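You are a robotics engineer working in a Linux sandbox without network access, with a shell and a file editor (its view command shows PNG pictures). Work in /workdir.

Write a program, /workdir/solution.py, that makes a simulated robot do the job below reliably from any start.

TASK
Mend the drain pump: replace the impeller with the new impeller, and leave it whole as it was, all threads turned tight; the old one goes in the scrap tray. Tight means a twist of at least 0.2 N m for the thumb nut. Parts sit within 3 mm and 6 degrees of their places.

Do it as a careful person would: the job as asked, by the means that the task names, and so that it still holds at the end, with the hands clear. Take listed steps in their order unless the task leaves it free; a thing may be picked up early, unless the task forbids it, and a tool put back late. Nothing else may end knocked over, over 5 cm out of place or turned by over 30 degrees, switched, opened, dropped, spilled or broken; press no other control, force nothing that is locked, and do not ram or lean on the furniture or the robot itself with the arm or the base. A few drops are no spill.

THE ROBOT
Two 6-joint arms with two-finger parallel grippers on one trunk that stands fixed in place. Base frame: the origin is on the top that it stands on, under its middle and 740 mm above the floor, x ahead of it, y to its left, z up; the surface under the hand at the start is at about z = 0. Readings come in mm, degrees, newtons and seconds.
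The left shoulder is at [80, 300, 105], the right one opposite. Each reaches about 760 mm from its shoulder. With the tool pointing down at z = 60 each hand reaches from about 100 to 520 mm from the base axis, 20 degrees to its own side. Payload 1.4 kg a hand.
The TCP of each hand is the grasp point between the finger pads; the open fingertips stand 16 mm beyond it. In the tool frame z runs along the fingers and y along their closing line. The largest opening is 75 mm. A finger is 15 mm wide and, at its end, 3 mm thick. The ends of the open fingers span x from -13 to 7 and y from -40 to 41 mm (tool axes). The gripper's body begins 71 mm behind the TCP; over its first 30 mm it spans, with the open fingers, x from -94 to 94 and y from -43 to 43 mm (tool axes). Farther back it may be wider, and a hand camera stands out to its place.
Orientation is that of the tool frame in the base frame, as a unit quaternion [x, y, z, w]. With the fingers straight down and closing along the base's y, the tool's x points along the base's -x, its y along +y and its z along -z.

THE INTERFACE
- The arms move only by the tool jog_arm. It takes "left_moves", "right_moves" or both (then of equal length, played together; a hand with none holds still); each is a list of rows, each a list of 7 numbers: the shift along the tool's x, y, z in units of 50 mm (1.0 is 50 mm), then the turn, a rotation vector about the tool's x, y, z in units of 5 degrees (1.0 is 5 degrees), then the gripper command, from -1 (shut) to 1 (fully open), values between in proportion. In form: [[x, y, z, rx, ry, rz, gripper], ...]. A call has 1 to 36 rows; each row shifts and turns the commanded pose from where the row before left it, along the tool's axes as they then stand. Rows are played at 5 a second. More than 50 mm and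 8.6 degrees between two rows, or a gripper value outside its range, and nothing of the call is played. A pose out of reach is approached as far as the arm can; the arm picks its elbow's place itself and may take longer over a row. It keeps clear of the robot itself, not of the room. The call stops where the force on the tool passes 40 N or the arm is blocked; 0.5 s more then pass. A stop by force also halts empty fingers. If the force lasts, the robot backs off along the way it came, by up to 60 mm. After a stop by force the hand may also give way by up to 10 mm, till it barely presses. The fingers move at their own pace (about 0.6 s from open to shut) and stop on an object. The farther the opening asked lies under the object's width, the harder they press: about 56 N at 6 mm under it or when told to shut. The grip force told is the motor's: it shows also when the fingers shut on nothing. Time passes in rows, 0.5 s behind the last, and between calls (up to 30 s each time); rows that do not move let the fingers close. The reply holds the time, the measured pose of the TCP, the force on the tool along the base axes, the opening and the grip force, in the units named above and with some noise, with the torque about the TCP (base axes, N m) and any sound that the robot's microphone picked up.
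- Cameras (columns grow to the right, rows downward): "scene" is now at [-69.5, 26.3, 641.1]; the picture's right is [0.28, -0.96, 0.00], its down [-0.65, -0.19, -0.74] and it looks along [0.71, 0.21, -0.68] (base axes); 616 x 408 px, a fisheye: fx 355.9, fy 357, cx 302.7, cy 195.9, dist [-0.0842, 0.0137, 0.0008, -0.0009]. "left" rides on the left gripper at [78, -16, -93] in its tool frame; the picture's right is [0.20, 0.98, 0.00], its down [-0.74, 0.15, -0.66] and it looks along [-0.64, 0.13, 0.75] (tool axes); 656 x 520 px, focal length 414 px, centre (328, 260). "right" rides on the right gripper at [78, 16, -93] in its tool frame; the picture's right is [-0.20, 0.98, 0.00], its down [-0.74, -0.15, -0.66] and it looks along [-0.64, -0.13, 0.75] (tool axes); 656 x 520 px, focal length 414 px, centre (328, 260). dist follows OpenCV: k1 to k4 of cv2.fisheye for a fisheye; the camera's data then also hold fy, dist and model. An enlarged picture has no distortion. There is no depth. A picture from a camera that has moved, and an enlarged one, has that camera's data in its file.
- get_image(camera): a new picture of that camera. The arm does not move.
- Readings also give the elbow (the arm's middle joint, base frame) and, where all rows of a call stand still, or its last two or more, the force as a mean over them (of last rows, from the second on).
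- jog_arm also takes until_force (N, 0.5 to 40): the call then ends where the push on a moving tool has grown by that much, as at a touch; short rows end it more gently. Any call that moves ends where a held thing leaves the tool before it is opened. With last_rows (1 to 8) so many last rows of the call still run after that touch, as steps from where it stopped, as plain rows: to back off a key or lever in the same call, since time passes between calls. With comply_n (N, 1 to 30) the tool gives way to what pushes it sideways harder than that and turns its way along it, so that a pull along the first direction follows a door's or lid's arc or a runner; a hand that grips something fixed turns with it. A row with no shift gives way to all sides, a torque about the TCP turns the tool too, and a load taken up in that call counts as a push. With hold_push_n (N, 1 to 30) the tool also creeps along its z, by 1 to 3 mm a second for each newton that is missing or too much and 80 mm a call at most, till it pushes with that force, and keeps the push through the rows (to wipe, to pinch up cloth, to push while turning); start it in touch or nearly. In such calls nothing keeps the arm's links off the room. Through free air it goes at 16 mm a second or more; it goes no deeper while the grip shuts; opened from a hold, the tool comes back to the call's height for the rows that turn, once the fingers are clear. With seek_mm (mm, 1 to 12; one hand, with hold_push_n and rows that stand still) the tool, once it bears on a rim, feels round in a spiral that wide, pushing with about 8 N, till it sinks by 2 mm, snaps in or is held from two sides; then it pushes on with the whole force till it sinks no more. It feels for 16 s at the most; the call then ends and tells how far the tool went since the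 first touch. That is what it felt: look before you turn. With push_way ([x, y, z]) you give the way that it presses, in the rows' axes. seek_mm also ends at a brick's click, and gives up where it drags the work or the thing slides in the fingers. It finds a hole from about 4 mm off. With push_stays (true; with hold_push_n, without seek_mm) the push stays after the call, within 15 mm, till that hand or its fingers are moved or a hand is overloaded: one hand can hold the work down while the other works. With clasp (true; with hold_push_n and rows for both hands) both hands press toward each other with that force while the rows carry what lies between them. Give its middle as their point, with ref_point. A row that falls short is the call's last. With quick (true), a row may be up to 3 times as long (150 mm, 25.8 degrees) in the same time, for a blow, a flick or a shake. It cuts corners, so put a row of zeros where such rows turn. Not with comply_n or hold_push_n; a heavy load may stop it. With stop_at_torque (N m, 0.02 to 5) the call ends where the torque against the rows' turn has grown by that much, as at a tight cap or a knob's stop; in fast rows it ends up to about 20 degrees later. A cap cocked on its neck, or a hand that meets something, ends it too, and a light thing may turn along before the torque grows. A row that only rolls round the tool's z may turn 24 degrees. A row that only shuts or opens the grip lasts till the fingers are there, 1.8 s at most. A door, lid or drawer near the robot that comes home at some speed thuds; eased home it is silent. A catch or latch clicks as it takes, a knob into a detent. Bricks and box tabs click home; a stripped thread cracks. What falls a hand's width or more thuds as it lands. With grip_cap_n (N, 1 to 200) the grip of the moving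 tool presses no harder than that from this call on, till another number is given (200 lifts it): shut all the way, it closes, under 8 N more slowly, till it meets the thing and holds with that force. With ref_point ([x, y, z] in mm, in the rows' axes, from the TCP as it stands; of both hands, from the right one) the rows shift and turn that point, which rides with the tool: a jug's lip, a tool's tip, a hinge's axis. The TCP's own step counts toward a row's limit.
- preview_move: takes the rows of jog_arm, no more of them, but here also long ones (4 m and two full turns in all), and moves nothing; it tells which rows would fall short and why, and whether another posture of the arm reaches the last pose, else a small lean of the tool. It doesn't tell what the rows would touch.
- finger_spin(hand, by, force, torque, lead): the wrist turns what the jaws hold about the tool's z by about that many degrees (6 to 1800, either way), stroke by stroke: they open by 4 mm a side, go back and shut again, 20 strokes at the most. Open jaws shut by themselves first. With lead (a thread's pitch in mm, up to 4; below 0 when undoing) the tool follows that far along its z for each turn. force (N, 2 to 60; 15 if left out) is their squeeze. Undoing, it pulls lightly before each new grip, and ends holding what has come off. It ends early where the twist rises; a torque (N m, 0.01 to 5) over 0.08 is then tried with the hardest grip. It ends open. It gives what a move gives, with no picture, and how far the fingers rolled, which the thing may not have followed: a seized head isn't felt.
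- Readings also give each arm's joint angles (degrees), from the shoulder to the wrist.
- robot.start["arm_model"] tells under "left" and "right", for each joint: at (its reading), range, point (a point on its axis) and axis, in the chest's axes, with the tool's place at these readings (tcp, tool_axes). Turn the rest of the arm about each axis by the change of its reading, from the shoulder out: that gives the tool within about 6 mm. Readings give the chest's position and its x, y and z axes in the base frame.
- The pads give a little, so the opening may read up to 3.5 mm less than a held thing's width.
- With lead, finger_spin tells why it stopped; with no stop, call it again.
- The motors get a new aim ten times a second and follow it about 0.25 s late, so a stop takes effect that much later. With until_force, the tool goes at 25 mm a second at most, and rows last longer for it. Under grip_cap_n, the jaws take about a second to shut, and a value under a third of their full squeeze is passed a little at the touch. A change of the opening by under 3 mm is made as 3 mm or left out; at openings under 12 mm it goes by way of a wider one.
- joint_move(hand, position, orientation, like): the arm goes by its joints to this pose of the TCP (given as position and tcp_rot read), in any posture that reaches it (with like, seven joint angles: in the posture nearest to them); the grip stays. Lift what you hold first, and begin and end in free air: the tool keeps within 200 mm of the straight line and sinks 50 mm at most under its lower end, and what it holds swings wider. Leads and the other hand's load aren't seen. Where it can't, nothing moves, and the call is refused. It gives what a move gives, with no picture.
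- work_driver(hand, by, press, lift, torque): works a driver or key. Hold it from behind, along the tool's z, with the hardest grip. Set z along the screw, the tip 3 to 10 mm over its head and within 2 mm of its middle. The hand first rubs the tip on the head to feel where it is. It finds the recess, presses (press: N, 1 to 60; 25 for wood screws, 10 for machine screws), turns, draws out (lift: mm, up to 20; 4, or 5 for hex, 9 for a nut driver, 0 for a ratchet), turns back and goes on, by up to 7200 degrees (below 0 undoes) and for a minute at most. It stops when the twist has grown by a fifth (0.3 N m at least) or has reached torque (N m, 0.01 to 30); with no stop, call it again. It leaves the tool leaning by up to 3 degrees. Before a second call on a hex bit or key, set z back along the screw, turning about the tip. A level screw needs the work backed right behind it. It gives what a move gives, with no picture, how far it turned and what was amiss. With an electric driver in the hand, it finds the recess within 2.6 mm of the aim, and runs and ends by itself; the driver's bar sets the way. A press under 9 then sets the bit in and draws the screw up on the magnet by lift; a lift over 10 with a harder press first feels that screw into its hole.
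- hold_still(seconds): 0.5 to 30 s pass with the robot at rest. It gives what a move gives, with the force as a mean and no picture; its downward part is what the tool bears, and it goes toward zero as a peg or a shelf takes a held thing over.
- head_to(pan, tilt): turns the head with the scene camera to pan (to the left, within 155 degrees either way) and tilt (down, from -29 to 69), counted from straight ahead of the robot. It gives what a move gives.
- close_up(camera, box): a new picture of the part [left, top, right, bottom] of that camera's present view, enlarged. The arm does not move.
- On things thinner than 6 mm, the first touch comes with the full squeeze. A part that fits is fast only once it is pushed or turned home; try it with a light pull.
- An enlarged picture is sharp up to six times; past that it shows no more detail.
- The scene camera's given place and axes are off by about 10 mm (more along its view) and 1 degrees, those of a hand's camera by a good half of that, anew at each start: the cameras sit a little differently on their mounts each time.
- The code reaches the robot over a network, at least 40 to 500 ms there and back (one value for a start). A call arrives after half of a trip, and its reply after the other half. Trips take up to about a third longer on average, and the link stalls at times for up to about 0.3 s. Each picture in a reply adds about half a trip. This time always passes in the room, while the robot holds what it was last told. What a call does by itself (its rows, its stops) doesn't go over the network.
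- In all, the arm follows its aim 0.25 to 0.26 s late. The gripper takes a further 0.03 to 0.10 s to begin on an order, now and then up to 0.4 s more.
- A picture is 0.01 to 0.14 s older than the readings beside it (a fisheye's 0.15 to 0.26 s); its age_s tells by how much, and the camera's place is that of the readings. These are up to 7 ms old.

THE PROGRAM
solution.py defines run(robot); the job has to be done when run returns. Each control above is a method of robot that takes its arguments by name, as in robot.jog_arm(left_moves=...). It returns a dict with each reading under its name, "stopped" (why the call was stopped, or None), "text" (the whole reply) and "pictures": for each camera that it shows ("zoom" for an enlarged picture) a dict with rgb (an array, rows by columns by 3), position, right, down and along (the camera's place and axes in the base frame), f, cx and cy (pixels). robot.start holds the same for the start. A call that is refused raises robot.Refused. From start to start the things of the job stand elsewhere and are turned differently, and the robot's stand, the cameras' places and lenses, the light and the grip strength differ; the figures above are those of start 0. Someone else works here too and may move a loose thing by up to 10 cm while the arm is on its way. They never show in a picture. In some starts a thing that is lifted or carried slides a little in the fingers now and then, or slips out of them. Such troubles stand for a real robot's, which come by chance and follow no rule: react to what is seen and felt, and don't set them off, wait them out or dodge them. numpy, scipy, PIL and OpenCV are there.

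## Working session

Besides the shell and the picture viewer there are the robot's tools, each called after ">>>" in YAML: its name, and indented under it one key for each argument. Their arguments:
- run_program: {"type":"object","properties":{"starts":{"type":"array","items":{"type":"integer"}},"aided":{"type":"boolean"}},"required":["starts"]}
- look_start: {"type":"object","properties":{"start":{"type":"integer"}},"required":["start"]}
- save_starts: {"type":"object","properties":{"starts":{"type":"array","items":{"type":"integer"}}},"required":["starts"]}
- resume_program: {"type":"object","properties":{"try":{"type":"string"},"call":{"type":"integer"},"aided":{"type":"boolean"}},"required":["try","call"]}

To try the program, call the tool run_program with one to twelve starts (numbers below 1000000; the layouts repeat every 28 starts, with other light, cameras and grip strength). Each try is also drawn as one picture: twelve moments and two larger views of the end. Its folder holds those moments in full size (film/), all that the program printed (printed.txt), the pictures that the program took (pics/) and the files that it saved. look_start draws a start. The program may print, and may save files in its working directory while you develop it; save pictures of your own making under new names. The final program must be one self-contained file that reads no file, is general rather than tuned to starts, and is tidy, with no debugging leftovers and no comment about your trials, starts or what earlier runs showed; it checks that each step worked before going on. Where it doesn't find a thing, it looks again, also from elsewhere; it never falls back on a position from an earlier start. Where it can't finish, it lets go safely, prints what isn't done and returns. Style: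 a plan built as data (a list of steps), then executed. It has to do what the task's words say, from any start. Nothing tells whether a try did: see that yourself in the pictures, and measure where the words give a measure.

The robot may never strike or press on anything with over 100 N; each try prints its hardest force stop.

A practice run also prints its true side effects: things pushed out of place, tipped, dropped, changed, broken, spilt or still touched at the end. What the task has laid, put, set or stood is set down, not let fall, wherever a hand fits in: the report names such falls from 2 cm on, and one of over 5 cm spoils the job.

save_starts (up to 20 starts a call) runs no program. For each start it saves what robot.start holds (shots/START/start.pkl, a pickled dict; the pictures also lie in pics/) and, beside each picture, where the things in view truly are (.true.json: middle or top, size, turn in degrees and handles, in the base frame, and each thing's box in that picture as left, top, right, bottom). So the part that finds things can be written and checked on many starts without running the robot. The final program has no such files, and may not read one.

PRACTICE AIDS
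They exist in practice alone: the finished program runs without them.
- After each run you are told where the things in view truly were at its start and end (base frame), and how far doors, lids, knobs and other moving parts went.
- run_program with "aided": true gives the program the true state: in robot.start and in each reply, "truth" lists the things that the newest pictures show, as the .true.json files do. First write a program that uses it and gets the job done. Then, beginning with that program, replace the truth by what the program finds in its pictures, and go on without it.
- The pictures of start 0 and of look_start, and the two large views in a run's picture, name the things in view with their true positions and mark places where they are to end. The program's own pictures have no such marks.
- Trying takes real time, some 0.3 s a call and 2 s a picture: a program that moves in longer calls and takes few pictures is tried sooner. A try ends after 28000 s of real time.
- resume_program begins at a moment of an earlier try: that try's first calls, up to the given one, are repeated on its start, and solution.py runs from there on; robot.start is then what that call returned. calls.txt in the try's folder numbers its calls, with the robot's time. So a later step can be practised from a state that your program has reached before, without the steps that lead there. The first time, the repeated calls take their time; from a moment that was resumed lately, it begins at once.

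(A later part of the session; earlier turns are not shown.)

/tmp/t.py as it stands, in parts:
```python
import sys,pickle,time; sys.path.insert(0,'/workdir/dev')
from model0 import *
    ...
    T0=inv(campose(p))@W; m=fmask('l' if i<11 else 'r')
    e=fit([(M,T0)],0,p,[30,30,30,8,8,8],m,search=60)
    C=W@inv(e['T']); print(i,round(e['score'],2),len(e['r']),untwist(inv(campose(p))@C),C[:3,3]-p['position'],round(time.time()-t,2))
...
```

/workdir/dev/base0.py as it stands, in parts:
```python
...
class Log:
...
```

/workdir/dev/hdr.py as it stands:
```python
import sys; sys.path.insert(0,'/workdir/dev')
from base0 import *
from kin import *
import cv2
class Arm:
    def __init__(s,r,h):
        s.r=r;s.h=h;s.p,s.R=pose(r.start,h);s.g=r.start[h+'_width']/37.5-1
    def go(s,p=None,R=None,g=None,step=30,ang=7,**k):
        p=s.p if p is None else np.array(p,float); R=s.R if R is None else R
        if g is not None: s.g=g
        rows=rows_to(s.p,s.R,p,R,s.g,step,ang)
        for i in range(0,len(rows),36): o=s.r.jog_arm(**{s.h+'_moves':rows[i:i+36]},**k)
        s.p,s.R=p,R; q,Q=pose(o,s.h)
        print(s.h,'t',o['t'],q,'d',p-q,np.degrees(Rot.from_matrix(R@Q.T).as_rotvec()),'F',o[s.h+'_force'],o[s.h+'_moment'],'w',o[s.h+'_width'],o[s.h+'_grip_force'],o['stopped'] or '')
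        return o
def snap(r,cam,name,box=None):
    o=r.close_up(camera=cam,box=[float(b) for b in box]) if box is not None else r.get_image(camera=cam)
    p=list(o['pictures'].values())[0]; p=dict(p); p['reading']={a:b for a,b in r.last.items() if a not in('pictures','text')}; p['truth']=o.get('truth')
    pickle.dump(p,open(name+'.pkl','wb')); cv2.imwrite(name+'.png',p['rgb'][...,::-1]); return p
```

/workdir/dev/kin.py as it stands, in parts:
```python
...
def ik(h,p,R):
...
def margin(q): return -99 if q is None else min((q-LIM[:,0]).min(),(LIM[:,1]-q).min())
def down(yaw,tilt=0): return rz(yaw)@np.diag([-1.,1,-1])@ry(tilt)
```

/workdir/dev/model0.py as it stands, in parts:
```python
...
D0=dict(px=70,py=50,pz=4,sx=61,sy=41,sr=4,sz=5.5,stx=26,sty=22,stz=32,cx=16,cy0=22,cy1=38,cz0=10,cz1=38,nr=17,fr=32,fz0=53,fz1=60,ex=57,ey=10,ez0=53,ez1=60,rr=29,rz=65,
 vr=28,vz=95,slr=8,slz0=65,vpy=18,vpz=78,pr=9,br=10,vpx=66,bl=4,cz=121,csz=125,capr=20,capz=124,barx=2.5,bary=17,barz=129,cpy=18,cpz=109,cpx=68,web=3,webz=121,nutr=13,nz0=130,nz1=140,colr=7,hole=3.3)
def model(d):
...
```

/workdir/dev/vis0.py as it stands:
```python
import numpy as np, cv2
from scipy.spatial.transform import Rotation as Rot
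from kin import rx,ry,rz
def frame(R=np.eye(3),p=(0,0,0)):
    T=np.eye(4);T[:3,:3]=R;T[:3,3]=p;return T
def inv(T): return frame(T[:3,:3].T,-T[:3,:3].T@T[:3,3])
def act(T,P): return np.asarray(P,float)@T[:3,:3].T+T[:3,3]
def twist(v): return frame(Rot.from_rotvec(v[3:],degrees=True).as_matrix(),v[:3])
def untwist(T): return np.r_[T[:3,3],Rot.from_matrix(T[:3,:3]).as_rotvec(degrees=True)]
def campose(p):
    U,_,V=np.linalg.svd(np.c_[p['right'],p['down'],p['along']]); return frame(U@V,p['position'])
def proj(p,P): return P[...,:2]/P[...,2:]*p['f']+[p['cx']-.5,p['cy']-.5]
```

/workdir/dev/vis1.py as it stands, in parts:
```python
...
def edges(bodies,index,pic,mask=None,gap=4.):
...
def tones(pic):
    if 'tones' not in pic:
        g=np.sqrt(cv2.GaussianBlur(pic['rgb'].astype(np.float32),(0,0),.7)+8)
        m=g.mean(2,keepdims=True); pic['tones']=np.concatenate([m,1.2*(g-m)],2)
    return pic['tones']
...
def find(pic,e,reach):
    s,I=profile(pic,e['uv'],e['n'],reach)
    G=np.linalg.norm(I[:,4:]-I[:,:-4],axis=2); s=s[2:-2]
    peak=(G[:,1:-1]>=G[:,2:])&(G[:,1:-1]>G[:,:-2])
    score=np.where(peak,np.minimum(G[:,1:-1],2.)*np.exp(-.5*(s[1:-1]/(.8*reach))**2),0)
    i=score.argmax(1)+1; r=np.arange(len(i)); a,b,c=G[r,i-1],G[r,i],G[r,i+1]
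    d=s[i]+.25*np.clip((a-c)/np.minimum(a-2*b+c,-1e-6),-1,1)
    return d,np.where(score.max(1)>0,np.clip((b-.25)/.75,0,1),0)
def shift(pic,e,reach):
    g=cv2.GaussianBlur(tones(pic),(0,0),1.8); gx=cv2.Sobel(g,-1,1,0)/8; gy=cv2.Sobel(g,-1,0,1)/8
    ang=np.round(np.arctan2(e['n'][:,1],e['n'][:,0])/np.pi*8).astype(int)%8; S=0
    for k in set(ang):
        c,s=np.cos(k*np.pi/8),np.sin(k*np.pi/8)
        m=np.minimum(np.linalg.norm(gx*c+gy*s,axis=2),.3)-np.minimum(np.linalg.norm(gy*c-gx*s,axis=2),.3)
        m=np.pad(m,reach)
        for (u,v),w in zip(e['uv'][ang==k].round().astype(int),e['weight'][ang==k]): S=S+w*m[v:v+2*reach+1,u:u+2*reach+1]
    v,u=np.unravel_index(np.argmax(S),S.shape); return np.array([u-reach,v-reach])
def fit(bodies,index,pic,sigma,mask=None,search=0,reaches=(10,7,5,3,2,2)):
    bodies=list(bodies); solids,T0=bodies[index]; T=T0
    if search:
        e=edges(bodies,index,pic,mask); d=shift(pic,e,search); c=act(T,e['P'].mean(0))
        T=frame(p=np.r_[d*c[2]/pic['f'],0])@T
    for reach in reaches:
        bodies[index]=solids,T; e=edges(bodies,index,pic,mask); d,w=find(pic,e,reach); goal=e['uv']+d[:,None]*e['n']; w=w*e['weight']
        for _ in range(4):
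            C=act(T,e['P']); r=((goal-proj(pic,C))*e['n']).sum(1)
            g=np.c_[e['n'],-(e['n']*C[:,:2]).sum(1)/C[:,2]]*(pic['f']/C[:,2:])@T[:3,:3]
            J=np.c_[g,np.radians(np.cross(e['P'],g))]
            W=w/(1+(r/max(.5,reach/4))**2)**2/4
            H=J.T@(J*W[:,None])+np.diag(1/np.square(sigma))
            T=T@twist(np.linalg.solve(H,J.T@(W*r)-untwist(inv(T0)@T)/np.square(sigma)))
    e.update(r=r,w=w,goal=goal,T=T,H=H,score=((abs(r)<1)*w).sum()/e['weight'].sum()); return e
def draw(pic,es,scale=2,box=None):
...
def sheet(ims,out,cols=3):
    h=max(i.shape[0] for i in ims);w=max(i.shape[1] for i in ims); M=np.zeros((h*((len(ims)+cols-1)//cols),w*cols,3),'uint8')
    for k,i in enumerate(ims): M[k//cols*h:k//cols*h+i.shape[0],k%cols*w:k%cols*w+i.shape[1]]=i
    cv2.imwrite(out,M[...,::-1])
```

View /workdir/pics/a.png

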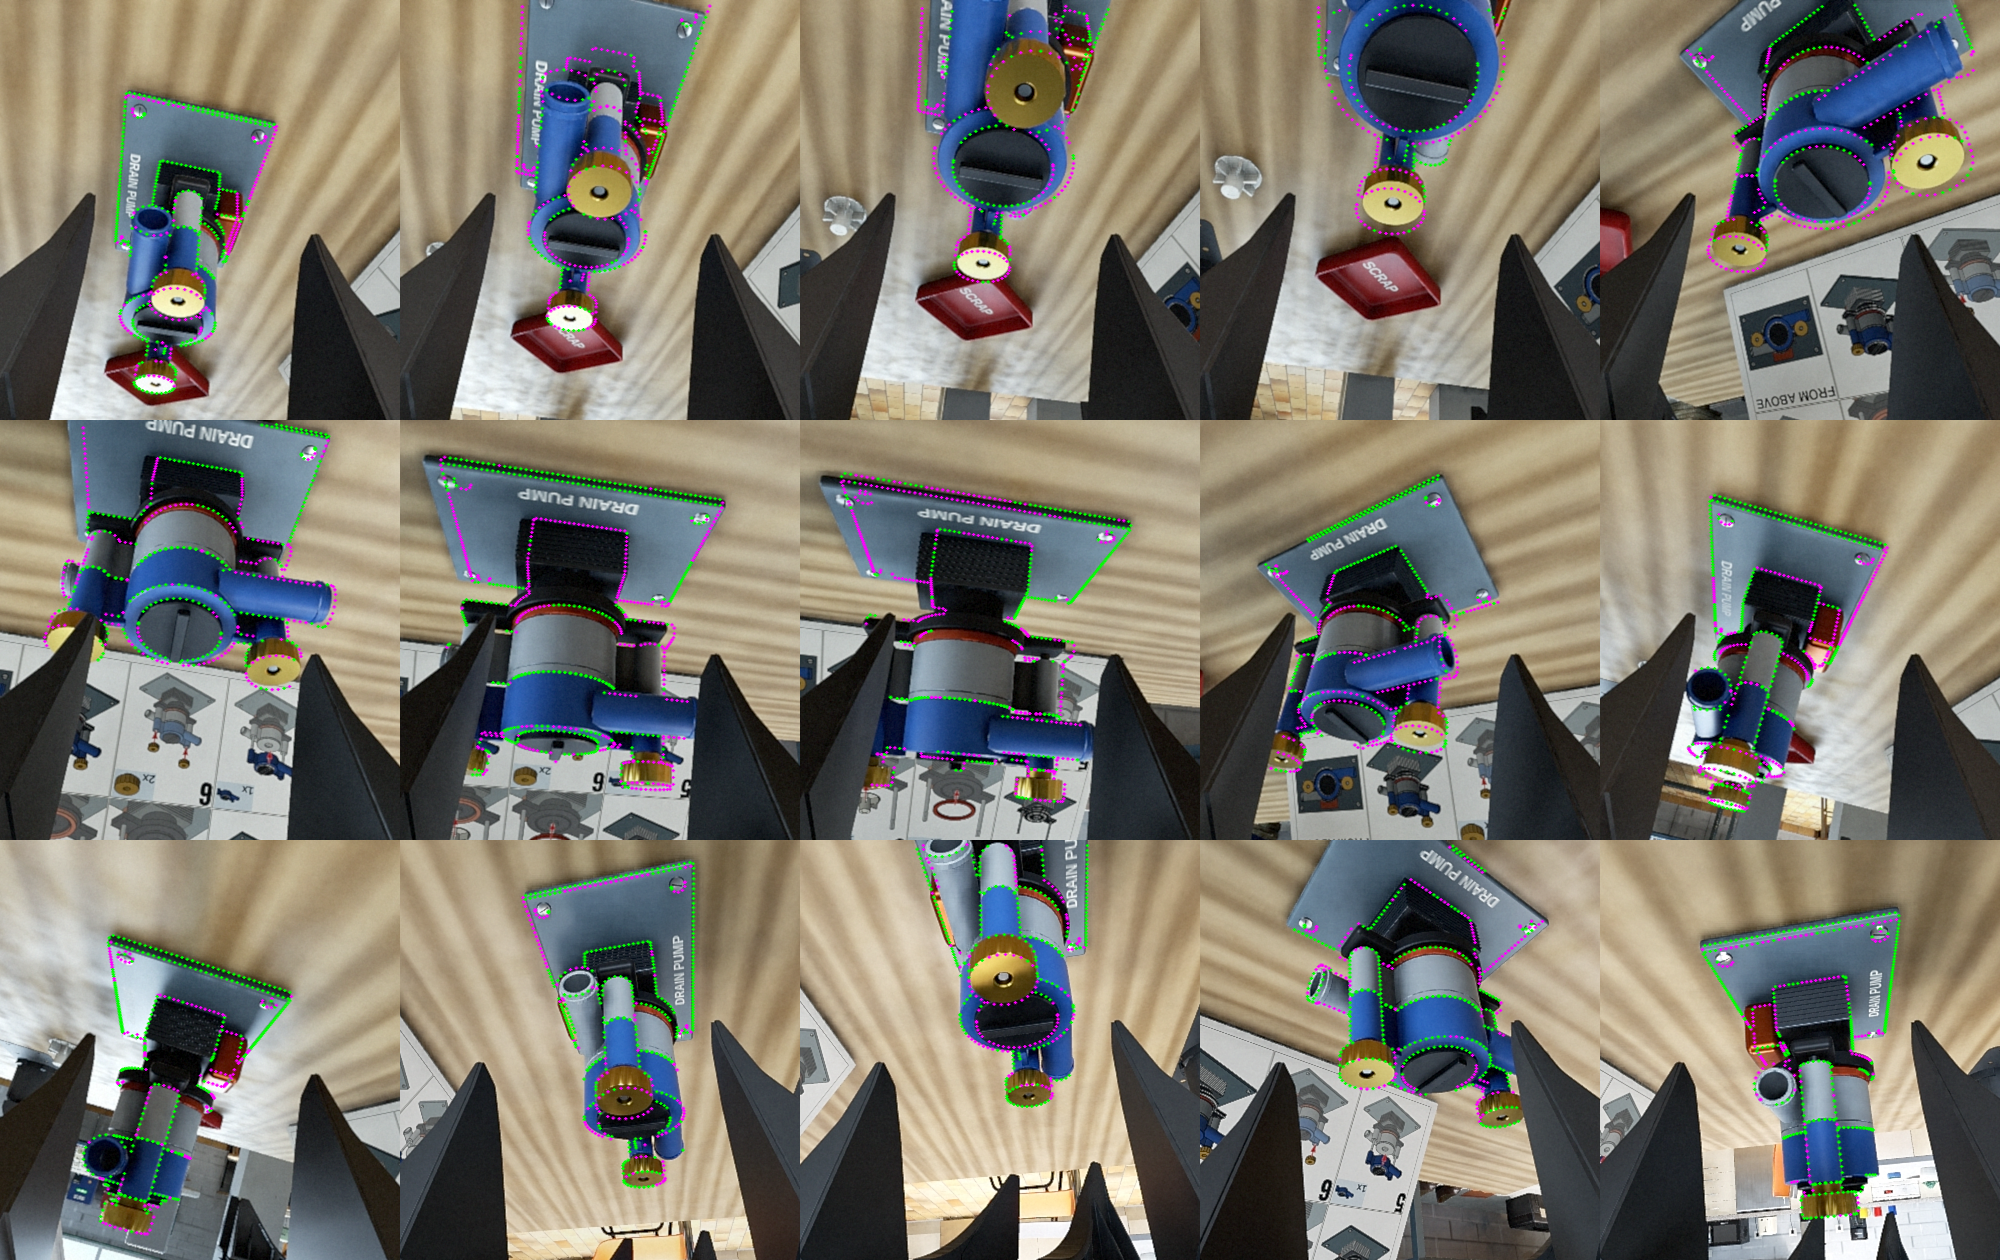

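```bash
cd /workdir; python3 - <<'EOF'
import re
s=open('dev/vis1.py').read()
a=s.index('def shift('); b=s.index('    for reach in reaches:')
s=s[:a]+'''def ridges(pic):
    if 'ridges' not in pic:
        g=cv2.GaussianBlur(tones(pic),(0,0),1.2); gx=cv2.Sobel(g,-1,1,0)/8; gy=cv2.Sobel(g,-1,0,1)/8; out=[]
        for a in np.arange(8)*np.pi/8:
            c,s=np.float32([np.cos(a),np.sin(a)]); m=np.linalg.norm(gx*c+gy*s,axis=2); q=np.linalg.norm(gy*c-gx*s,axis=2)
            m=np.clip(m-1.5*q,0,.35); m=cv2.GaussianBlur(cv2.dilate(m,np.ones((3,3))),(0,0),1.5)[::2,::2]
            out.append(m-cv2.blur(m,(15,15))*.7)
        pic['ridges']=np.array(out)
    return pic['ridges']
def search(pic,e,T,reach,scales=(.9,.93,.965,1,1.035,1.07,1.11)):
    k=int(reach/2); maps=np.pad(ridges(pic),((0,0),(k+40,k+40),(k+40,k+40))); best=[]
    ang=np.round(np.arctan2(e['n'][:,1],e['n'][:,0])/np.pi*8).astype(int)%8; c=act(T,e['P'].mean(0))
    for scale in scales:
        U=frame(p=c*(1/scale-1))@T; S=0
        uv=np.clip((proj(pic,act(U,e['P']))/2).round().astype(int)+40,0,np.array(maps.shape[:0:-1])-2*k-1)
        for (u,v),a,w in zip(uv,ang,e['weight']): S=S+w*maps[a,v:v+2*k+1,u:u+2*k+1]
        v,u=np.unravel_index(np.argmax(S),S.shape); d=np.array([u-k,v-k])*2*c[2]/scale/pic['f']
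        best.append((S.max(),frame(p=np.r_[d,0])@U))
    return [b[1] for b in sorted(best,key=lambda b:-b[0])]
def fit(bodies,index,pic,sigma,mask=None,wide=0,reaches=(10,7,5,3,2,2),start=None):
    bodies=list(bodies); solids,T0=bodies[index]; T=T0 if start is None else start
    if wide:
        return max((fit(bodies,index,pic,sigma,mask,0,reaches,U) for U in search(pic,edges(bodies,index,pic,mask),T,wide)[:3]),key=lambda e:e['score'])
'''+s[b:]
open('dev/vis1.py','w').write(s)
EOF
sed -i 's/search=60/wide=70,reaches=(12,10,8,6,5,3,2)/' /tmp/t.py; python3 /tmp/t.py
cat > dev/bundle.py <<'EOF'
import sys,pickle,time; sys.path.insert(0,'/workdir/dev')
from vis1 import *
np.set_printoptions(precision=2,suppress=True,linewidth=160)
def bundle(views,model,D,fixed,reaches=(6,5,4,3,2,2),lens=False,sig=3.):
    """views: list of (pic,mask,T,state); model(D,state)->solids"""
    D=dict(D); keys=[k for k in D if k not in fixed]; n=len(keys); Ts=[v[2] for v in views]; D0=dict(D)
    def pts(M,e):
        H=np.array([s.half for s in M])[e['K']];R=np.array([s.R for s in M])[e['K']];C=np.array([s.centre for s in M])[e['K']]
        return np.einsum('nij,nj->ni',R,e['L']*H)+C
    for reach in reaches:
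        es=[]
        for v,T in zip(views,Ts):
            e=edges([(model(D,v[3]),T)],0,v[0],v[1],gap=3); d,w=find(v[0],e,reach); e['goal']=e['uv']+d[:,None]*e['n']; e['w']=w*e['weight']; es.append(e)
        for it in range(3):
            N=n+6*len(views)+3; H=np.zeros((N,N)); b=np.zeros(N); Ms={}
            for st in set(v[3] for v in views): Ms[st]=[model(D,st)]+[model({**D,k:D[k]+.01},st) for k in keys]
            sc=[]
            for i,(v,e) in enumerate(zip(views,es)):
                pic=v[0];T=Ts[i];M=Ms[v[3]];P=pts(M[0],e);C=act(T,P);r=((e['goal']-proj(pic,C))*e['n']).sum(1)
                g=np.c_[e['n'],-(e['n']*C[:,:2]).sum(1)/C[:,2]]*(pic['f']/C[:,2:])@T[:3,:3]
                J=np.zeros((len(r),N)); J[:,n+6*i:n+6*i+6]=np.c_[g,np.radians(np.cross(P,g))]
                for j in range(n): J[:,j]=((pts(M[j+1],e)-P)*g).sum(1)/.01
                if lens: J[:,-3]=(e['n']*C[:,:2]/C[:,2:]).sum(1); J[:,-2:]=e['n']
                W=e['w']/(1+(r/max(.5,reach/3))**2)**2; H+=J.T@(J*W[:,None]); b+=J.T@(W*r); e.update(r=r,P=P,T=T); sc.append(((abs(r)<1)*e['w']).sum()/e['weight'].sum())
            H+=np.eye(N)*1e-3; H[:n,:n]+=np.eye(n)/sig**2; b[:n]+=np.array([D0[k]-D[k] for k in keys])/sig**2
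            x=np.linalg.solve(H,b)
            for j,k in enumerate(keys): D[k]+=x[j]
            for i in range(len(views)): Ts[i]=Ts[i]@twist(x[n+6*i:n+6*i+6])
            if lens:
                for v in views: v[0]['f']+=x[-3];v[0]['cx']+=x[-2];v[0]['cy']+=x[-1]
        print(reach,np.array(sc))
    sd=np.sqrt(np.diag(np.linalg.inv(H)))
    print(', '.join(f'{k}={D[k]:.2f}'+('?' if sd[j]>.25 else '') for j,k in enumerate(keys)))
    return D,Ts,es
EOF
cat > /tmp/t2.py <<'EOF'
import sys; sys.path.insert(0,'/workdir/dev')
from bundle import *
from model0 import *
V=[(p,m,T,0) for p,m,T in pickle.load(open('/tmp/fits.pkl','rb'))]
D,Ts,es=bundle(V,lambda D,s:model(D),D0,['vz'],(8,8,6,6,5,4,3,2,2))
sheet([draw(v[0],[e],1,(130,0,530,420)) for v,e in zip(V,es)],'/workdir/pics/a.png',5)
W=frame(rz(-90),(250,50,0))
for v,T in zip(V,Ts): C=W@inv(T); print(untwist(inv(campose(v[0]))@C),C[:3,3]-v[0]['position'])
for sl in (slice(0,11),slice(11,15)):
    U=[(v[0],v[1],T,0) for v,T in zip(V,Ts)][sl]
    bundle(U,lambda D,s:model(D),D,list(D),(3,2),lens=True); print(U[0][0]['f'],U[0][0]['cx'],U[0][0]['cy'])
EOF
python3 /tmp/t2.py
```

```text
0 0.68 471 [  7.29  -1.06 -11.27   1.96  -1.96  -0.09] [ 5.33 10.72  6.16] 1.07
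1 0.64 453 [  8.54  -3.61 -13.97   1.34  -2.08   0.15] [ 5.93 14.67  5.54] 1.13
2 0.58 328 [  7.21  -2.82 -14.3    2.01  -1.55   0.24] [ 4.74 14.51  5.59] 1.09
3 0.59 198 [  6.98   2.09 -14.4    3.21  -1.48   0.8 ] [ 5.28 11.98  9.43] 0.79
4 0.53 424 [ 14.95  -0.11 -11.24   1.72  -2.88   0.99] [ 0.97 17.84  5.54] 1.11
5 0.53 501 [12.46  5.96 -2.46  1.96 -1.8   1.41] [-1.08 12.85  5.53] 1.02
6 0.49 685 [13.22  2.62 -2.49  0.94 -2.2   1.94] [-3.75 13.    2.19] 1.04
7 0.51 616 [10.74 -0.13 -3.76  0.1  -2.05  2.25] [-5.35 10.02 -0.62] 1.06
8 0.58 466 [  8.67   1.56 -12.97   1.87  -0.66   1.66] [-4.03 13.18  7.48] 1.04
9 0.69 529 [  6.77   2.41 -11.94   2.09  -2.36  -0.33] [ 6.07 11.04  5.96] 1.06
10 0.65 489 [ 4.05  3.68 -7.92  1.88 -2.01 -0.79] [4.01 7.79 3.99] 0.95
11 0.72 485 [-3.58 -3.04 -0.02 -1.68  0.63 -1.76] [ 3.03 -2.43 -2.66] 1.04
12 0.65 361 [-2.54  0.65 -3.52 -0.97  0.33 -2.01] [ 2.09 -3.23  2.13] 0.98
13 0.61 466 [-2.99  0.63 -3.88 -0.96  1.24 -1.51] [-0.75 -4.33  2.25] 0.99
14 0.68 490 [-2.88  1.63 -3.32 -0.4   0.93 -2.34] [ 2.62 -3.28  2.08] 1.06
8 [0.78 0.77 0.78 0.89 0.66 0.57 0.5  0.53 0.66 0.71 0.64 0.83 0.86 0.7  0.69]
8 [0.8  0.83 0.82 0.9  0.72 0.69 0.59 0.56 0.73 0.67 0.64 0.84 0.83 0.74 0.63]
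6 [0.8  0.86 0.87 0.87 0.76 0.74 0.66 0.64 0.82 0.69 0.69 0.84 0.85 0.82 0.62]
6 [0.82 0.86 0.87 0.86 0.83 0.86 0.81 0.73 0.84 0.64 0.7  0.85 0.86 0.84 0.63]
5 [0.83 0.88 0.89 0.88 0.86 0.86 0.84 0.82 0.86 0.66 0.71 0.86 0.87 0.86 0.69]
4 [0.85 0.87 0.86 0.91 0.88 0.9  0.84 0.8  0.87 0.72 0.7  0.82 0.89 0.88 0.73]
3 [0.79 0.91 0.86 0.94 0.89 0.89 0.83 0.8  0.88 0.75 0.71 0.79 0.88 0.89 0.85]
2 [0.88 0.92 0.89 0.93 0.91 0.88 0.82 0.81 0.87 0.78 0.75 0.89 0.89 0.9  0.86]
2 [0.9  0.92 0.9  0.91 0.91 0.88 0.81 0.81 0.88 0.76 0.76 0.88 0.88 0.88 0.85]
px=75.00, py=49.85, pz=4.73, sx=65.42, sy=40.31, sr=3.97, sz=6.19, stx=29.73, sty=21.87, stz=33.09, cx=17.98, cy0=21.66?, cy1=42.92, cz0=8.83, cz1=39.70, nr=17.00?, fr=32.73, fz0=52.26, fz1=59.73, ex=55.21, ey=9.99, ez0=53.07, ez1=58.62, rr=29.26, rz=64.01, vr=27.79, slr=7.86, slz0=64.34, vpy=18.55, vpz=78.37, pr=9.27, br=9.38, vpx=65.67, bl=7.38?, cz=120.55, csz=125.32, capr=20.39, capz=124.79, barx=2.85?, bary=17.69?, barz=128.40, cpy=18.35, cpz=109.04, cpx=67.71, web=1.31, webz=123.60, nutr=12.69, nz0=130.46, nz1=139.99, colr=7.09, hole=3.30?
[  5.41   2.23 -14.74   2.82  -1.48  -0.02] [ 3.55 10.89 10.97]
[  6.55   1.2  -14.62   2.74  -1.56   0.22] [ 4.62 11.87  9.78]
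[  6.84   0.53 -14.69   2.85  -1.41   0.36] [ 4.84 12.89  8.57]
[  7.19   0.5  -14.16   2.91  -1.36   0.45] [ 5.29 12.69  7.97]
[  7.4    2.57 -11.32   2.48  -0.86   1.7 ] [-2.   10.89  8.19]
[ 6.51  3.11 -5.65  0.92 -0.15  2.37] [-4.12  6.19  5.37]
[ 8.88 -0.39 -4.04 -0.03 -0.65  2.72] [-5.42  8.11  0.27]
[10.   -1.16 -3.21 -0.28 -1.02  2.8 ] [-4.88  9.22 -1.65]
[  7.55   1.64 -12.75   1.9   -0.4    1.9 ] [-4.37 12.08  7.56]
[  5.63   3.9  -13.47   2.53  -2.01  -0.39] [ 5.2  11.61  8.14]
[  6.62   3.43 -12.9    1.97  -2.3   -1.01] [ 5.85 13.09  4.05]
[-2.1   2.17 -3.71 -0.53  0.27 -2.2 ] [ 1.82 -2.27  3.79]
[-2.7   2.6  -3.21 -0.47  0.46 -2.26] [ 2.57 -2.07  3.67]
[-1.78  1.09 -3.79 -0.85  0.96 -1.63] [-1.16 -3.18  2.7 ]
[-2.61  1.86 -4.48 -0.33  0.89 -2.52] [ 2.23 -4.29  2.64]
3 [0.89 0.92 0.89 0.91 0.89 0.89 0.81 0.8  0.87 0.75 0.76]
2 [0.9  0.92 0.89 0.92 0.89 0.89 0.81 0.8  0.86 0.75 0.77]

411.8763538565361 328.3030051677156 258.90381768811636
3 [0.89 0.89 0.88 0.85]
2 [0.89 0.89 0.87 0.86]

413.3247216172758 327.9337271864722 259.89757802376056
```

```bash
cd /workdir; cat > dev/e3.py <<'EOF'
from vis0 import *
def boxat(pic,P,rad):
    c=act(inv(campose(pic)),P); th=np.arctan2(np.hypot(c[0],c[1]),c[2]); k=pic['dist']; td=th*(1+k[0]*th**2+k[1]*th**4+k[2]*th**6+k[3]*th**8)
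    uv=c[:2]/np.hypot(c[0],c[1])*td*[pic['f'],pic['fy']]+[pic['cx'],pic['cy']]; r=rad*pic['f']/np.linalg.norm(c)
    return [uv[0]-r,uv[1]-r,uv[0]+r,uv[1]+r]
def run(robot):
    r=Log(robot); L=Arm(r,'left')
    r.head_to(pan=12,tilt=45)
    L.go([260,280,170],down(-20,-20))
    L.go([280,200,260],down(-60,-50))
    s=snap(r,'scene','s'); P=np.array([280,30,290.]); los=P-s['position']; los/=np.linalg.norm(los)
    z=np.cross(los,[0,0,1]); z/=np.linalg.norm(z); up=np.cross(z,los)
    for n,x in (('a',-up),('b',-los),('c',los)):
        R=np.c_[x,np.cross(z,x),z]; print(ik('left',P,R))
        if margin(ik('left',P,R))<0: continue
        L.go(P,R); r.hold_still(seconds=.5)
        snap(r,'scene',n+'0',boxat(s,P-z*80,130)); snap(r,'scene',n+'1',boxat(s,P-z*20,65))
EOF
cat dev/hdr.py dev/e3.py > solution.py
```

```text
(no output)
```

>>> run_program:
  starts: [0]
  aided: true

```text
start 0: the program ran to its end; ended at 16 s after 12 calls; force stops 0; side effects: none; picture: runs/006_start0/film.png
truly, at the start (base frame, mm): pump volute middle [250.0, 44.0, 80.0], turned -90.0 degrees; lint chamber middle [250.0, 57.0, 112.0], turned -90.0 degrees; new impeller middle [130.0, -131.0, 12.0], turned -48.0 degrees; thumb nut middle [250.0, 96.0, 132.0], turned -90.0 degrees; thumb nut middle [250.0, 4.0, 132.0], turned -90.0 degrees; scrap top [269.0, -249.0, 4.0], turned -51.0 degrees; scrap tray middle [269.0, -249.0, 11.0], turned -51.0 degrees; pump leaflet middle [521.0, 12.0, 133.0], turned -94.0 degrees
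truly, at the end (base frame, mm): pump volute middle [250.0, 44.0, 80.0], turned -90.0 degrees; lint chamber middle [250.0, 57.0, 112.0], turned -90.0 degrees; new impeller middle [130.0, -131.0, 12.0], turned -48.0 degrees; thumb nut middle [250.0, 96.0, 132.0], turned -90.0 degrees; thumb nut middle [250.0, 4.0, 132.0], turned -90.0 degrees; scrap top [269.0, -249.0, 4.0], turned -51.0 degrees; scrap tray middle [269.0, -249.0, 11.0], turned -51.0 degrees; pump leaflet middle [521.0, 12.0, 133.0], turned -94.0 degrees
left t 3.0 [263.5 279.2 170.9] d [-3.5  0.8 -0.9] [-0.11  0.11 -0.74] F [2.5, 0.6, 2.3] [0.04, -0.03, 0.07] w 75.0 0.1 
left t 5.3 [277.1 200.4 255.2] d [ 2.9 -0.4  4.8] [-0.11 -1.06 -0.27] F [-2.6, -3.6, -6.2] [0.06, 0.02, 0.11] w 75.0 0.1 
[ 22.72 -16.89 128.86 -21.97  24.47  44.76]
left t 8.2 [281.9  31.1 293.3] d [-1.9 -1.1 -3.3] [ 0.38  0.64 -0.46] F [0.9, 1.5, 2.9] [0.1, 0.06, 0.0] w 75.0 0.1 
[ 22.7  -12.36 140.52 -38.16  24.45 134.76]
[ 29.81 -30.68 136.88 -16.19  31.56 -45.24]
left t 13.8 [281.7  29.7 292.9] d [-1.7  0.3 -2.9] [ 0.15 -0.21  0.2 ] F [3.5, -0.7, 3.2] [0.03, 0.11, -0.06] w 75.0 0.1
```

```bash
cd /workdir; cat > /tmp/t3.py <<'EOF'
import sys,pickle; sys.path.insert(0,'/workdir/dev')
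from vis1 import *
ims=[]
for n in ('a0','a1','c0','c1'):
    p=pickle.load(open(f'/workdir/runs/006_start0/{n}.pkl','rb')); rd=p['reading']
    T=inv(campose(p))@frame(Rot.from_quat(rd['left_tcp_rot']).as_matrix(),rd['left_position'])
    im=(255*(p['rgb']/255.)**.55).astype('uint8').copy(); ax=1 if n[0]=='a' else 0
    st=20 if n[1]=='0' else 10
    for a in range(-120,121,st):
        for z in range(-200,41,st):
            P=np.zeros(3);P[ax]=a;P[2]=z; u=proj(p,act(T,P)); cv2.circle(im,tuple(int(x) for x in u),3 if a==0 and z==0 else 1,(255,0,0) if a==0 or z==0 else (0,255,0),-1)
    ims.append(im)
sheet(ims,'/workdir/pics/a.png',2)
EOF
python3 /tmp/t3.py
```

```text
(no output)
```

View /workdir/pics/a.png

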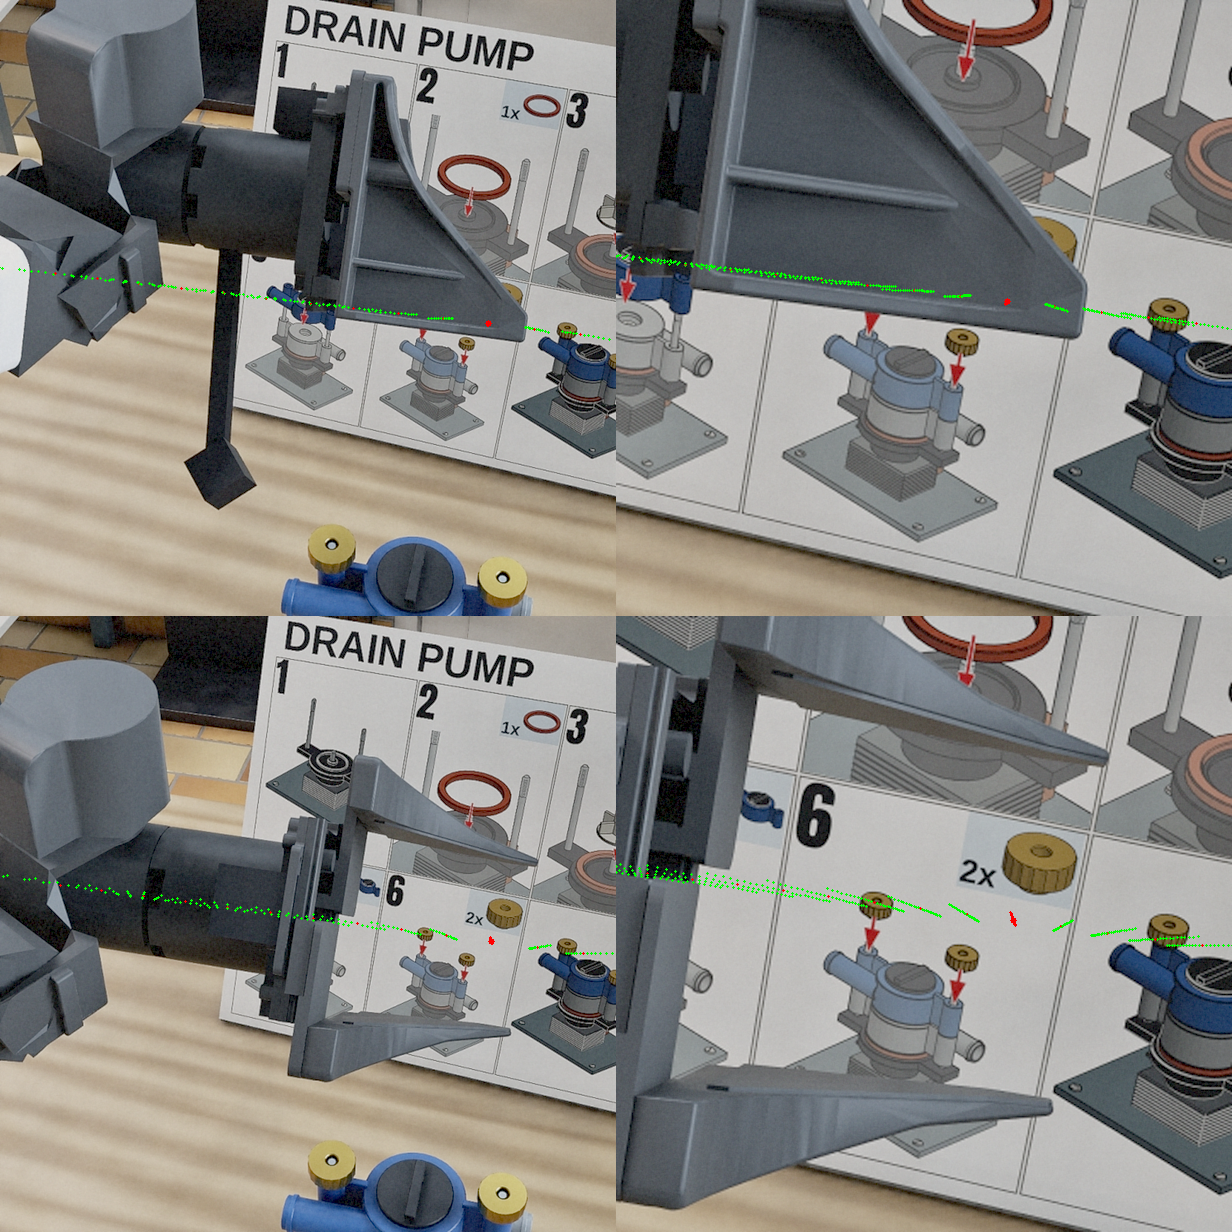

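```bash
cd /workdir; sed -i "s/ax=1 if n\[0\]=='a' else 0/ax=0 if n[0]=='a' else 1/; s/P\[2\]=z;/P[2]=z; P[1-ax]=(Y if n[0]=='a' else 5);/; s/^    st=20 if/    Y=38*np.sign(inv(T)[1,3])\n    st=20 if/" /tmp/t3.py; python3 /tmp/t3.py
```

```text
(no output)
```

View /workdir/pics/a.png

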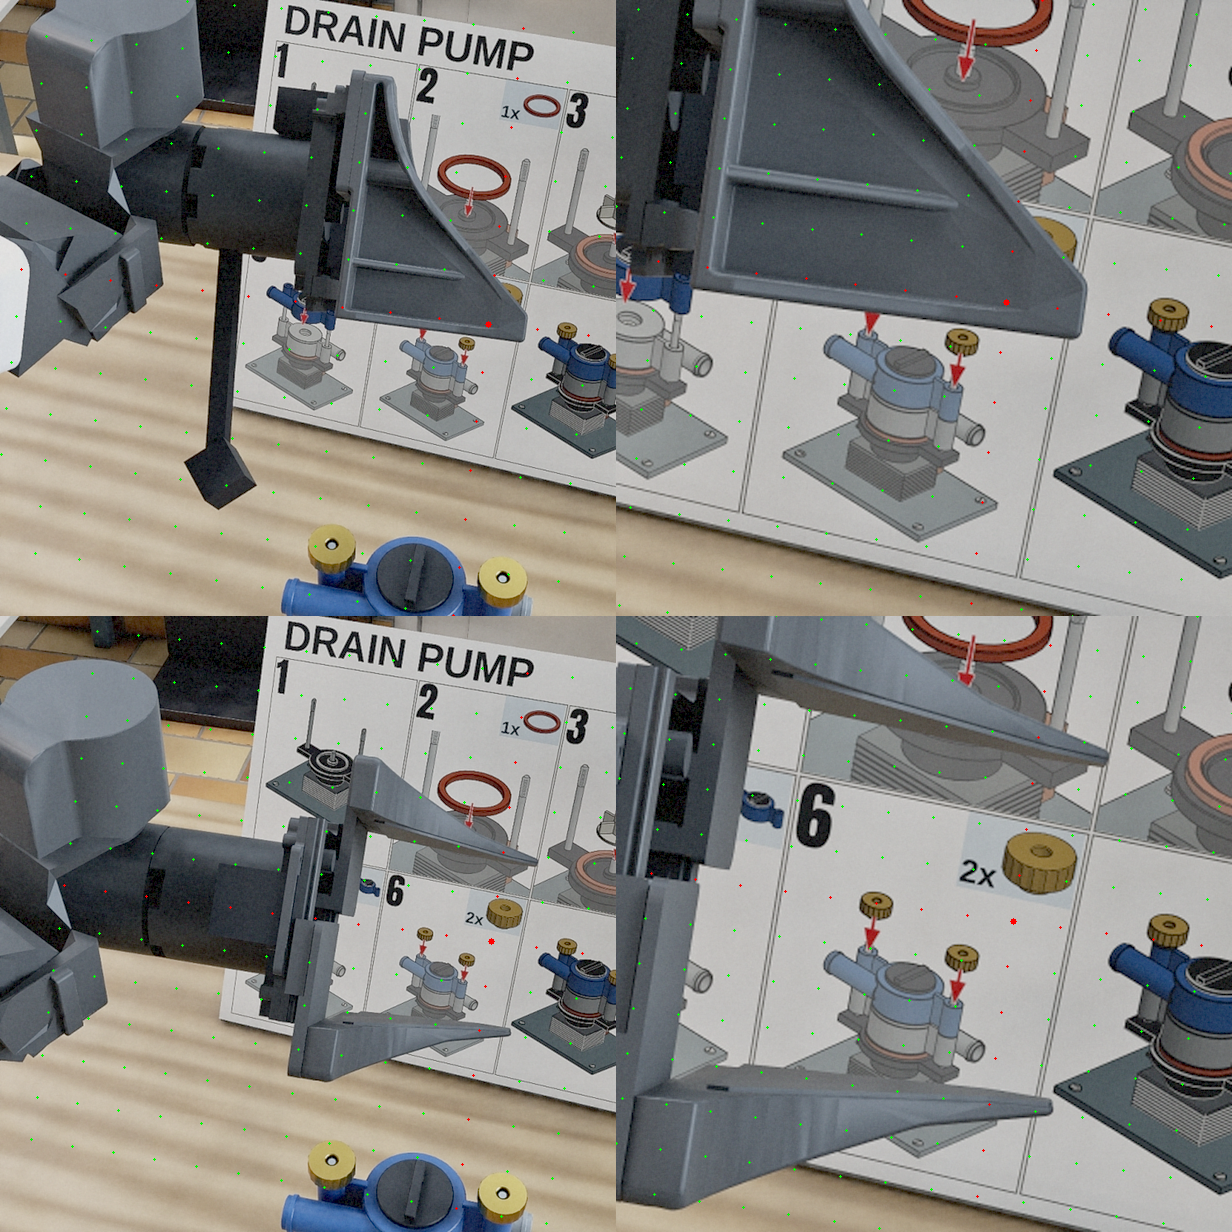

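```bash
cd /workdir; cat > /tmp/t4.py <<'EOF'
import sys,pickle; sys.path.insert(0,'/workdir/dev')
from vis1 import *
np.set_printoptions(precision=2,suppress=True,linewidth=160)
def mount(pic,rd,h): return inv(frame(Rot.from_quat(rd[h+'_tcp_rot']).as_matrix(),rd[h+'_position']))@campose(pic)
cams=[]
for i in range(18):
    s=pickle.load(open(f'/workdir/shots/{i}/start.pkl','rb'))
    for h in ('left','right'):
        M=mount(s['pictures'][h],s,h); cams.append(dict(M0=M,h=h,pics=[(s['pictures'][h],75.)]))
        if i<2: print(M)
for k,h in enumerate('lr'):
    for w in (75,56,38,26): cams[k]['pics'].append((pickle.load(open(f'/workdir/runs/005_start0/f{h}{w}.pkl','rb')),w))
ZO=np.array([14,8,0,-8,-16,-26,-36,-46.]); ZI=np.array([14,0,-14,-28,-40.])
X=np.r_[np.full(8,6.),[3,4,5.5,7,9,12.5,16,20],[-8,-20,-32,-44,-55],[0,.4,.8,1.2,1.6]]; X0=X.copy()
def pts(X,w):
    out=[];tan=[]
    for side in (-1,1):
        for L in (np.c_[X[:8],X[8:16],ZO],np.c_[X[16:21],X[21:26],ZI]):
            L=L.copy(); L[:,1]=side*(L[:,1]+w/2)
            for a,b in zip(L[:-1],L[1:]):
                n=int(abs(a[2]-b[2])/1.5); t=(np.arange(n)[:,None]+.5)/n; out.append(a+t*(b-a)); tan.append(np.tile((b-a)/np.linalg.norm(b-a),(n,1)))
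    return np.vstack(out),np.vstack(tan)
def samples(X,T,pic,w):
    P,D=pts(X,w); uv=proj(pic,act(T,P)); t=proj(pic,act(T,P+.1*D))-uv; n=t[:,::-1]*[1,-1]/np.linalg.norm(t,axis=1)[:,None]
    eye=inv(T)[:3,3]; inner=P[:,0]<0
    wt=np.where(inner&(np.sign(P[:,1])*eye[1]>w/2-6),0,1.)*(uv>5).all(1)*(uv<[650,440]).all(1)
    return dict(P=P,uv=uv,n=n,weight=wt)
for c in cams:
    pic,w=c['pics'][-1 if len(c['pics'])==1 else 1]; T=inv(c['M0']); e=samples(X,T,pic,w)
    c['T']=search(pic,e,T,50)[0]
for reach in (14,12,10,8,6,5,4,3,2,2):
    obs=[]
    for k,c in enumerate(cams):
        for pic,w in c['pics']:
            e=samples(X,c['T'],pic,w); d,wt=find(pic,e,reach); e['goal']=e['uv']+d[:,None]*e['n']; e['w']=wt*e['weight']; obs.append((k,pic,w,e))
    for it in range(3):
        n=len(X);N=n+6*len(cams);H=np.zeros((N,N));b=np.zeros(N);sc=[]
        for k,pic,w,e in obs:
            T=cams[k]['T'];P=pts(X,w)[0];C=act(T,P);r=((e['goal']-proj(pic,C))*e['n']).sum(1)
            g=np.c_[e['n'],-(e['n']*C[:,:2]).sum(1)/C[:,2]]*(pic['f']/C[:,2:])
            J=np.zeros((len(r),N));J[:,n+6*k:n+6*k+6]=np.c_[g,np.radians(np.cross(C,g))]; g=g@T[:3,:3]
            for j in range(n): J[:,j]=((pts(X+np.eye(n)[j]*.01,w)[0]-P)*g).sum(1)/.01
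            W=e['w']/(1+(r/max(.5,reach/3))**2)**2;H+=J.T@(J*W[:,None]);b+=J.T@(W*r);e.update(r=r,T=T,P=P);sc.append(((abs(r)<1)*e['w']).sum()/e['weight'].sum())
        sg=np.array([5,5,5,.5,.5,.5])
        for k,c in enumerate(cams):
            sl=slice(n+6*k,n+6*k+6);H[sl,sl]+=np.diag(1/sg**2);b[sl]-=untwist(c['T']@c['M0'])/sg**2
        H[:n,:n]+=np.eye(n)/4**2;b[:n]+=(X0-X)/4**2
        x=np.linalg.solve(H,b);X=X+x[:n]
        for k,c in enumerate(cams): c['T']=twist(x[n+6*k:n+6*k+6])@c['T']
    print(reach,np.mean(sc))
print(np.array(sc)); print(np.c_[X[:8],X[8:16],ZO].tolist(),np.c_[X[16:21],X[21:26],ZI].tolist()); print(X)
E=np.array([untwist(inv(c['M0'])@inv(c['T'])) for c in cams]); print(E[:8],E.mean(0),E.std(0))
sheet([draw(p,[e],1,(0,120,656,480)) for k,p,w,e in [obs[i] for i in (1,3,7,10,11,12)]],'/workdir/pics/a.png',3)
pickle.dump((X,[c['T'] for c in cams]),open('/tmp/fing.pkl','wb'))
EOF
python3 /tmp/t4.py | cut -c1-400
```

```text
[[  0.2   -0.74  -0.64  77.49]
 [  0.98   0.15   0.13 -15.98]
 [  0.    -0.66   0.75 -92.88]
 [  0.     0.     0.     1.  ]]
[[ -0.2   -0.74  -0.64  78.42]
 [  0.98  -0.15  -0.13  16.03]
 [  0.    -0.66   0.75 -93.09]
 [  0.     0.     0.     1.  ]]
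[[  0.2   -0.74  -0.64  75.9 ]
 [  0.98   0.15   0.13 -15.58]
 [  0.    -0.66   0.75 -90.59]
 [  0.     0.     0.     1.  ]]
[[ -0.2   -0.74  -0.64  78.33]
 [  0.98  -0.15  -0.13  15.84]
 [  0.    -0.66   0.75 -93.18]
 [  0.     0.     0.     1.  ]]
14 0.947884243024011
12 0.9628053209024141
10 0.9637010915909279
8 0.9636765925165787
6 0.9660277756851929
5 0.9654923855257771
4 0.9667243980757008
3 0.9634335149937986
2 0.9632337473125758
2 0.9632217123801556
[0.99 0.94 0.95 1.   1.   0.99 0.92 0.92 0.91 0.94 0.97 1.   0.98 0.95 0.97 0.99 1.   0.95 0.42 0.98 0.99 0.99 0.96 1.   0.96 1.   0.98 0.96 0.98 1.   0.96
 0.97 0.99 1.   0.99 0.98 0.99 0.98 0.99 0.99 1.   0.96 0.99 0.99]
[[5.396210015856716, 3.526961067099061, 14.0], [5.382126981829108, 4.588244539216832, 8.0], [5.401777727571457, 6.008229878890234, 0.0], [5.317792578250166, 7.449044087409944, -8.0], [5.622846268756113, 10.3077124555679, -16.0], [5.562235187539282, 14.598333559386349, -26.0], [5.604260923970708, 18.75000854652508, -36.0], [5.543026589769422, 22.98655678302758, -46.0]] [[-9.168140123395776, 0.06132
[  5.4    5.38   5.4    5.32   5.62   5.56   5.6    5.54   3.53   4.59   6.01   7.45  10.31  14.6   18.75  22.99  -9.17 -21.84 -34.64 -47.53 -58.5    0.06
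   0.37   1.33   2.17   2.96]
[[ -0.38  -0.3   -8.32   0.61  -0.48  -0.49]
 [  1.02   1.62  -1.06  -0.22  -0.02  -0.11]
 [ -5.25  -1.05 -14.52  -0.04   0.11   0.1 ]
 [  2.55  -0.99  -4.97  -0.14   0.21  -0.22]
 [  1.25 -11.64  -4.82  -0.24  -0.14   0.25]
 [ -1.07  -7.78  -0.93  -0.13   0.05   0.09]
 [  2.13  -3.45  -2.28  -0.19   0.04   0.03]
 [ -1.21   2.65  -7.02   0.55   0.15   0.35]] [-0.61 -1.46  0.54  0.01 -0.03  0.  ] [3.23 4.32 7.25 0.31 0.26 0.31]
```

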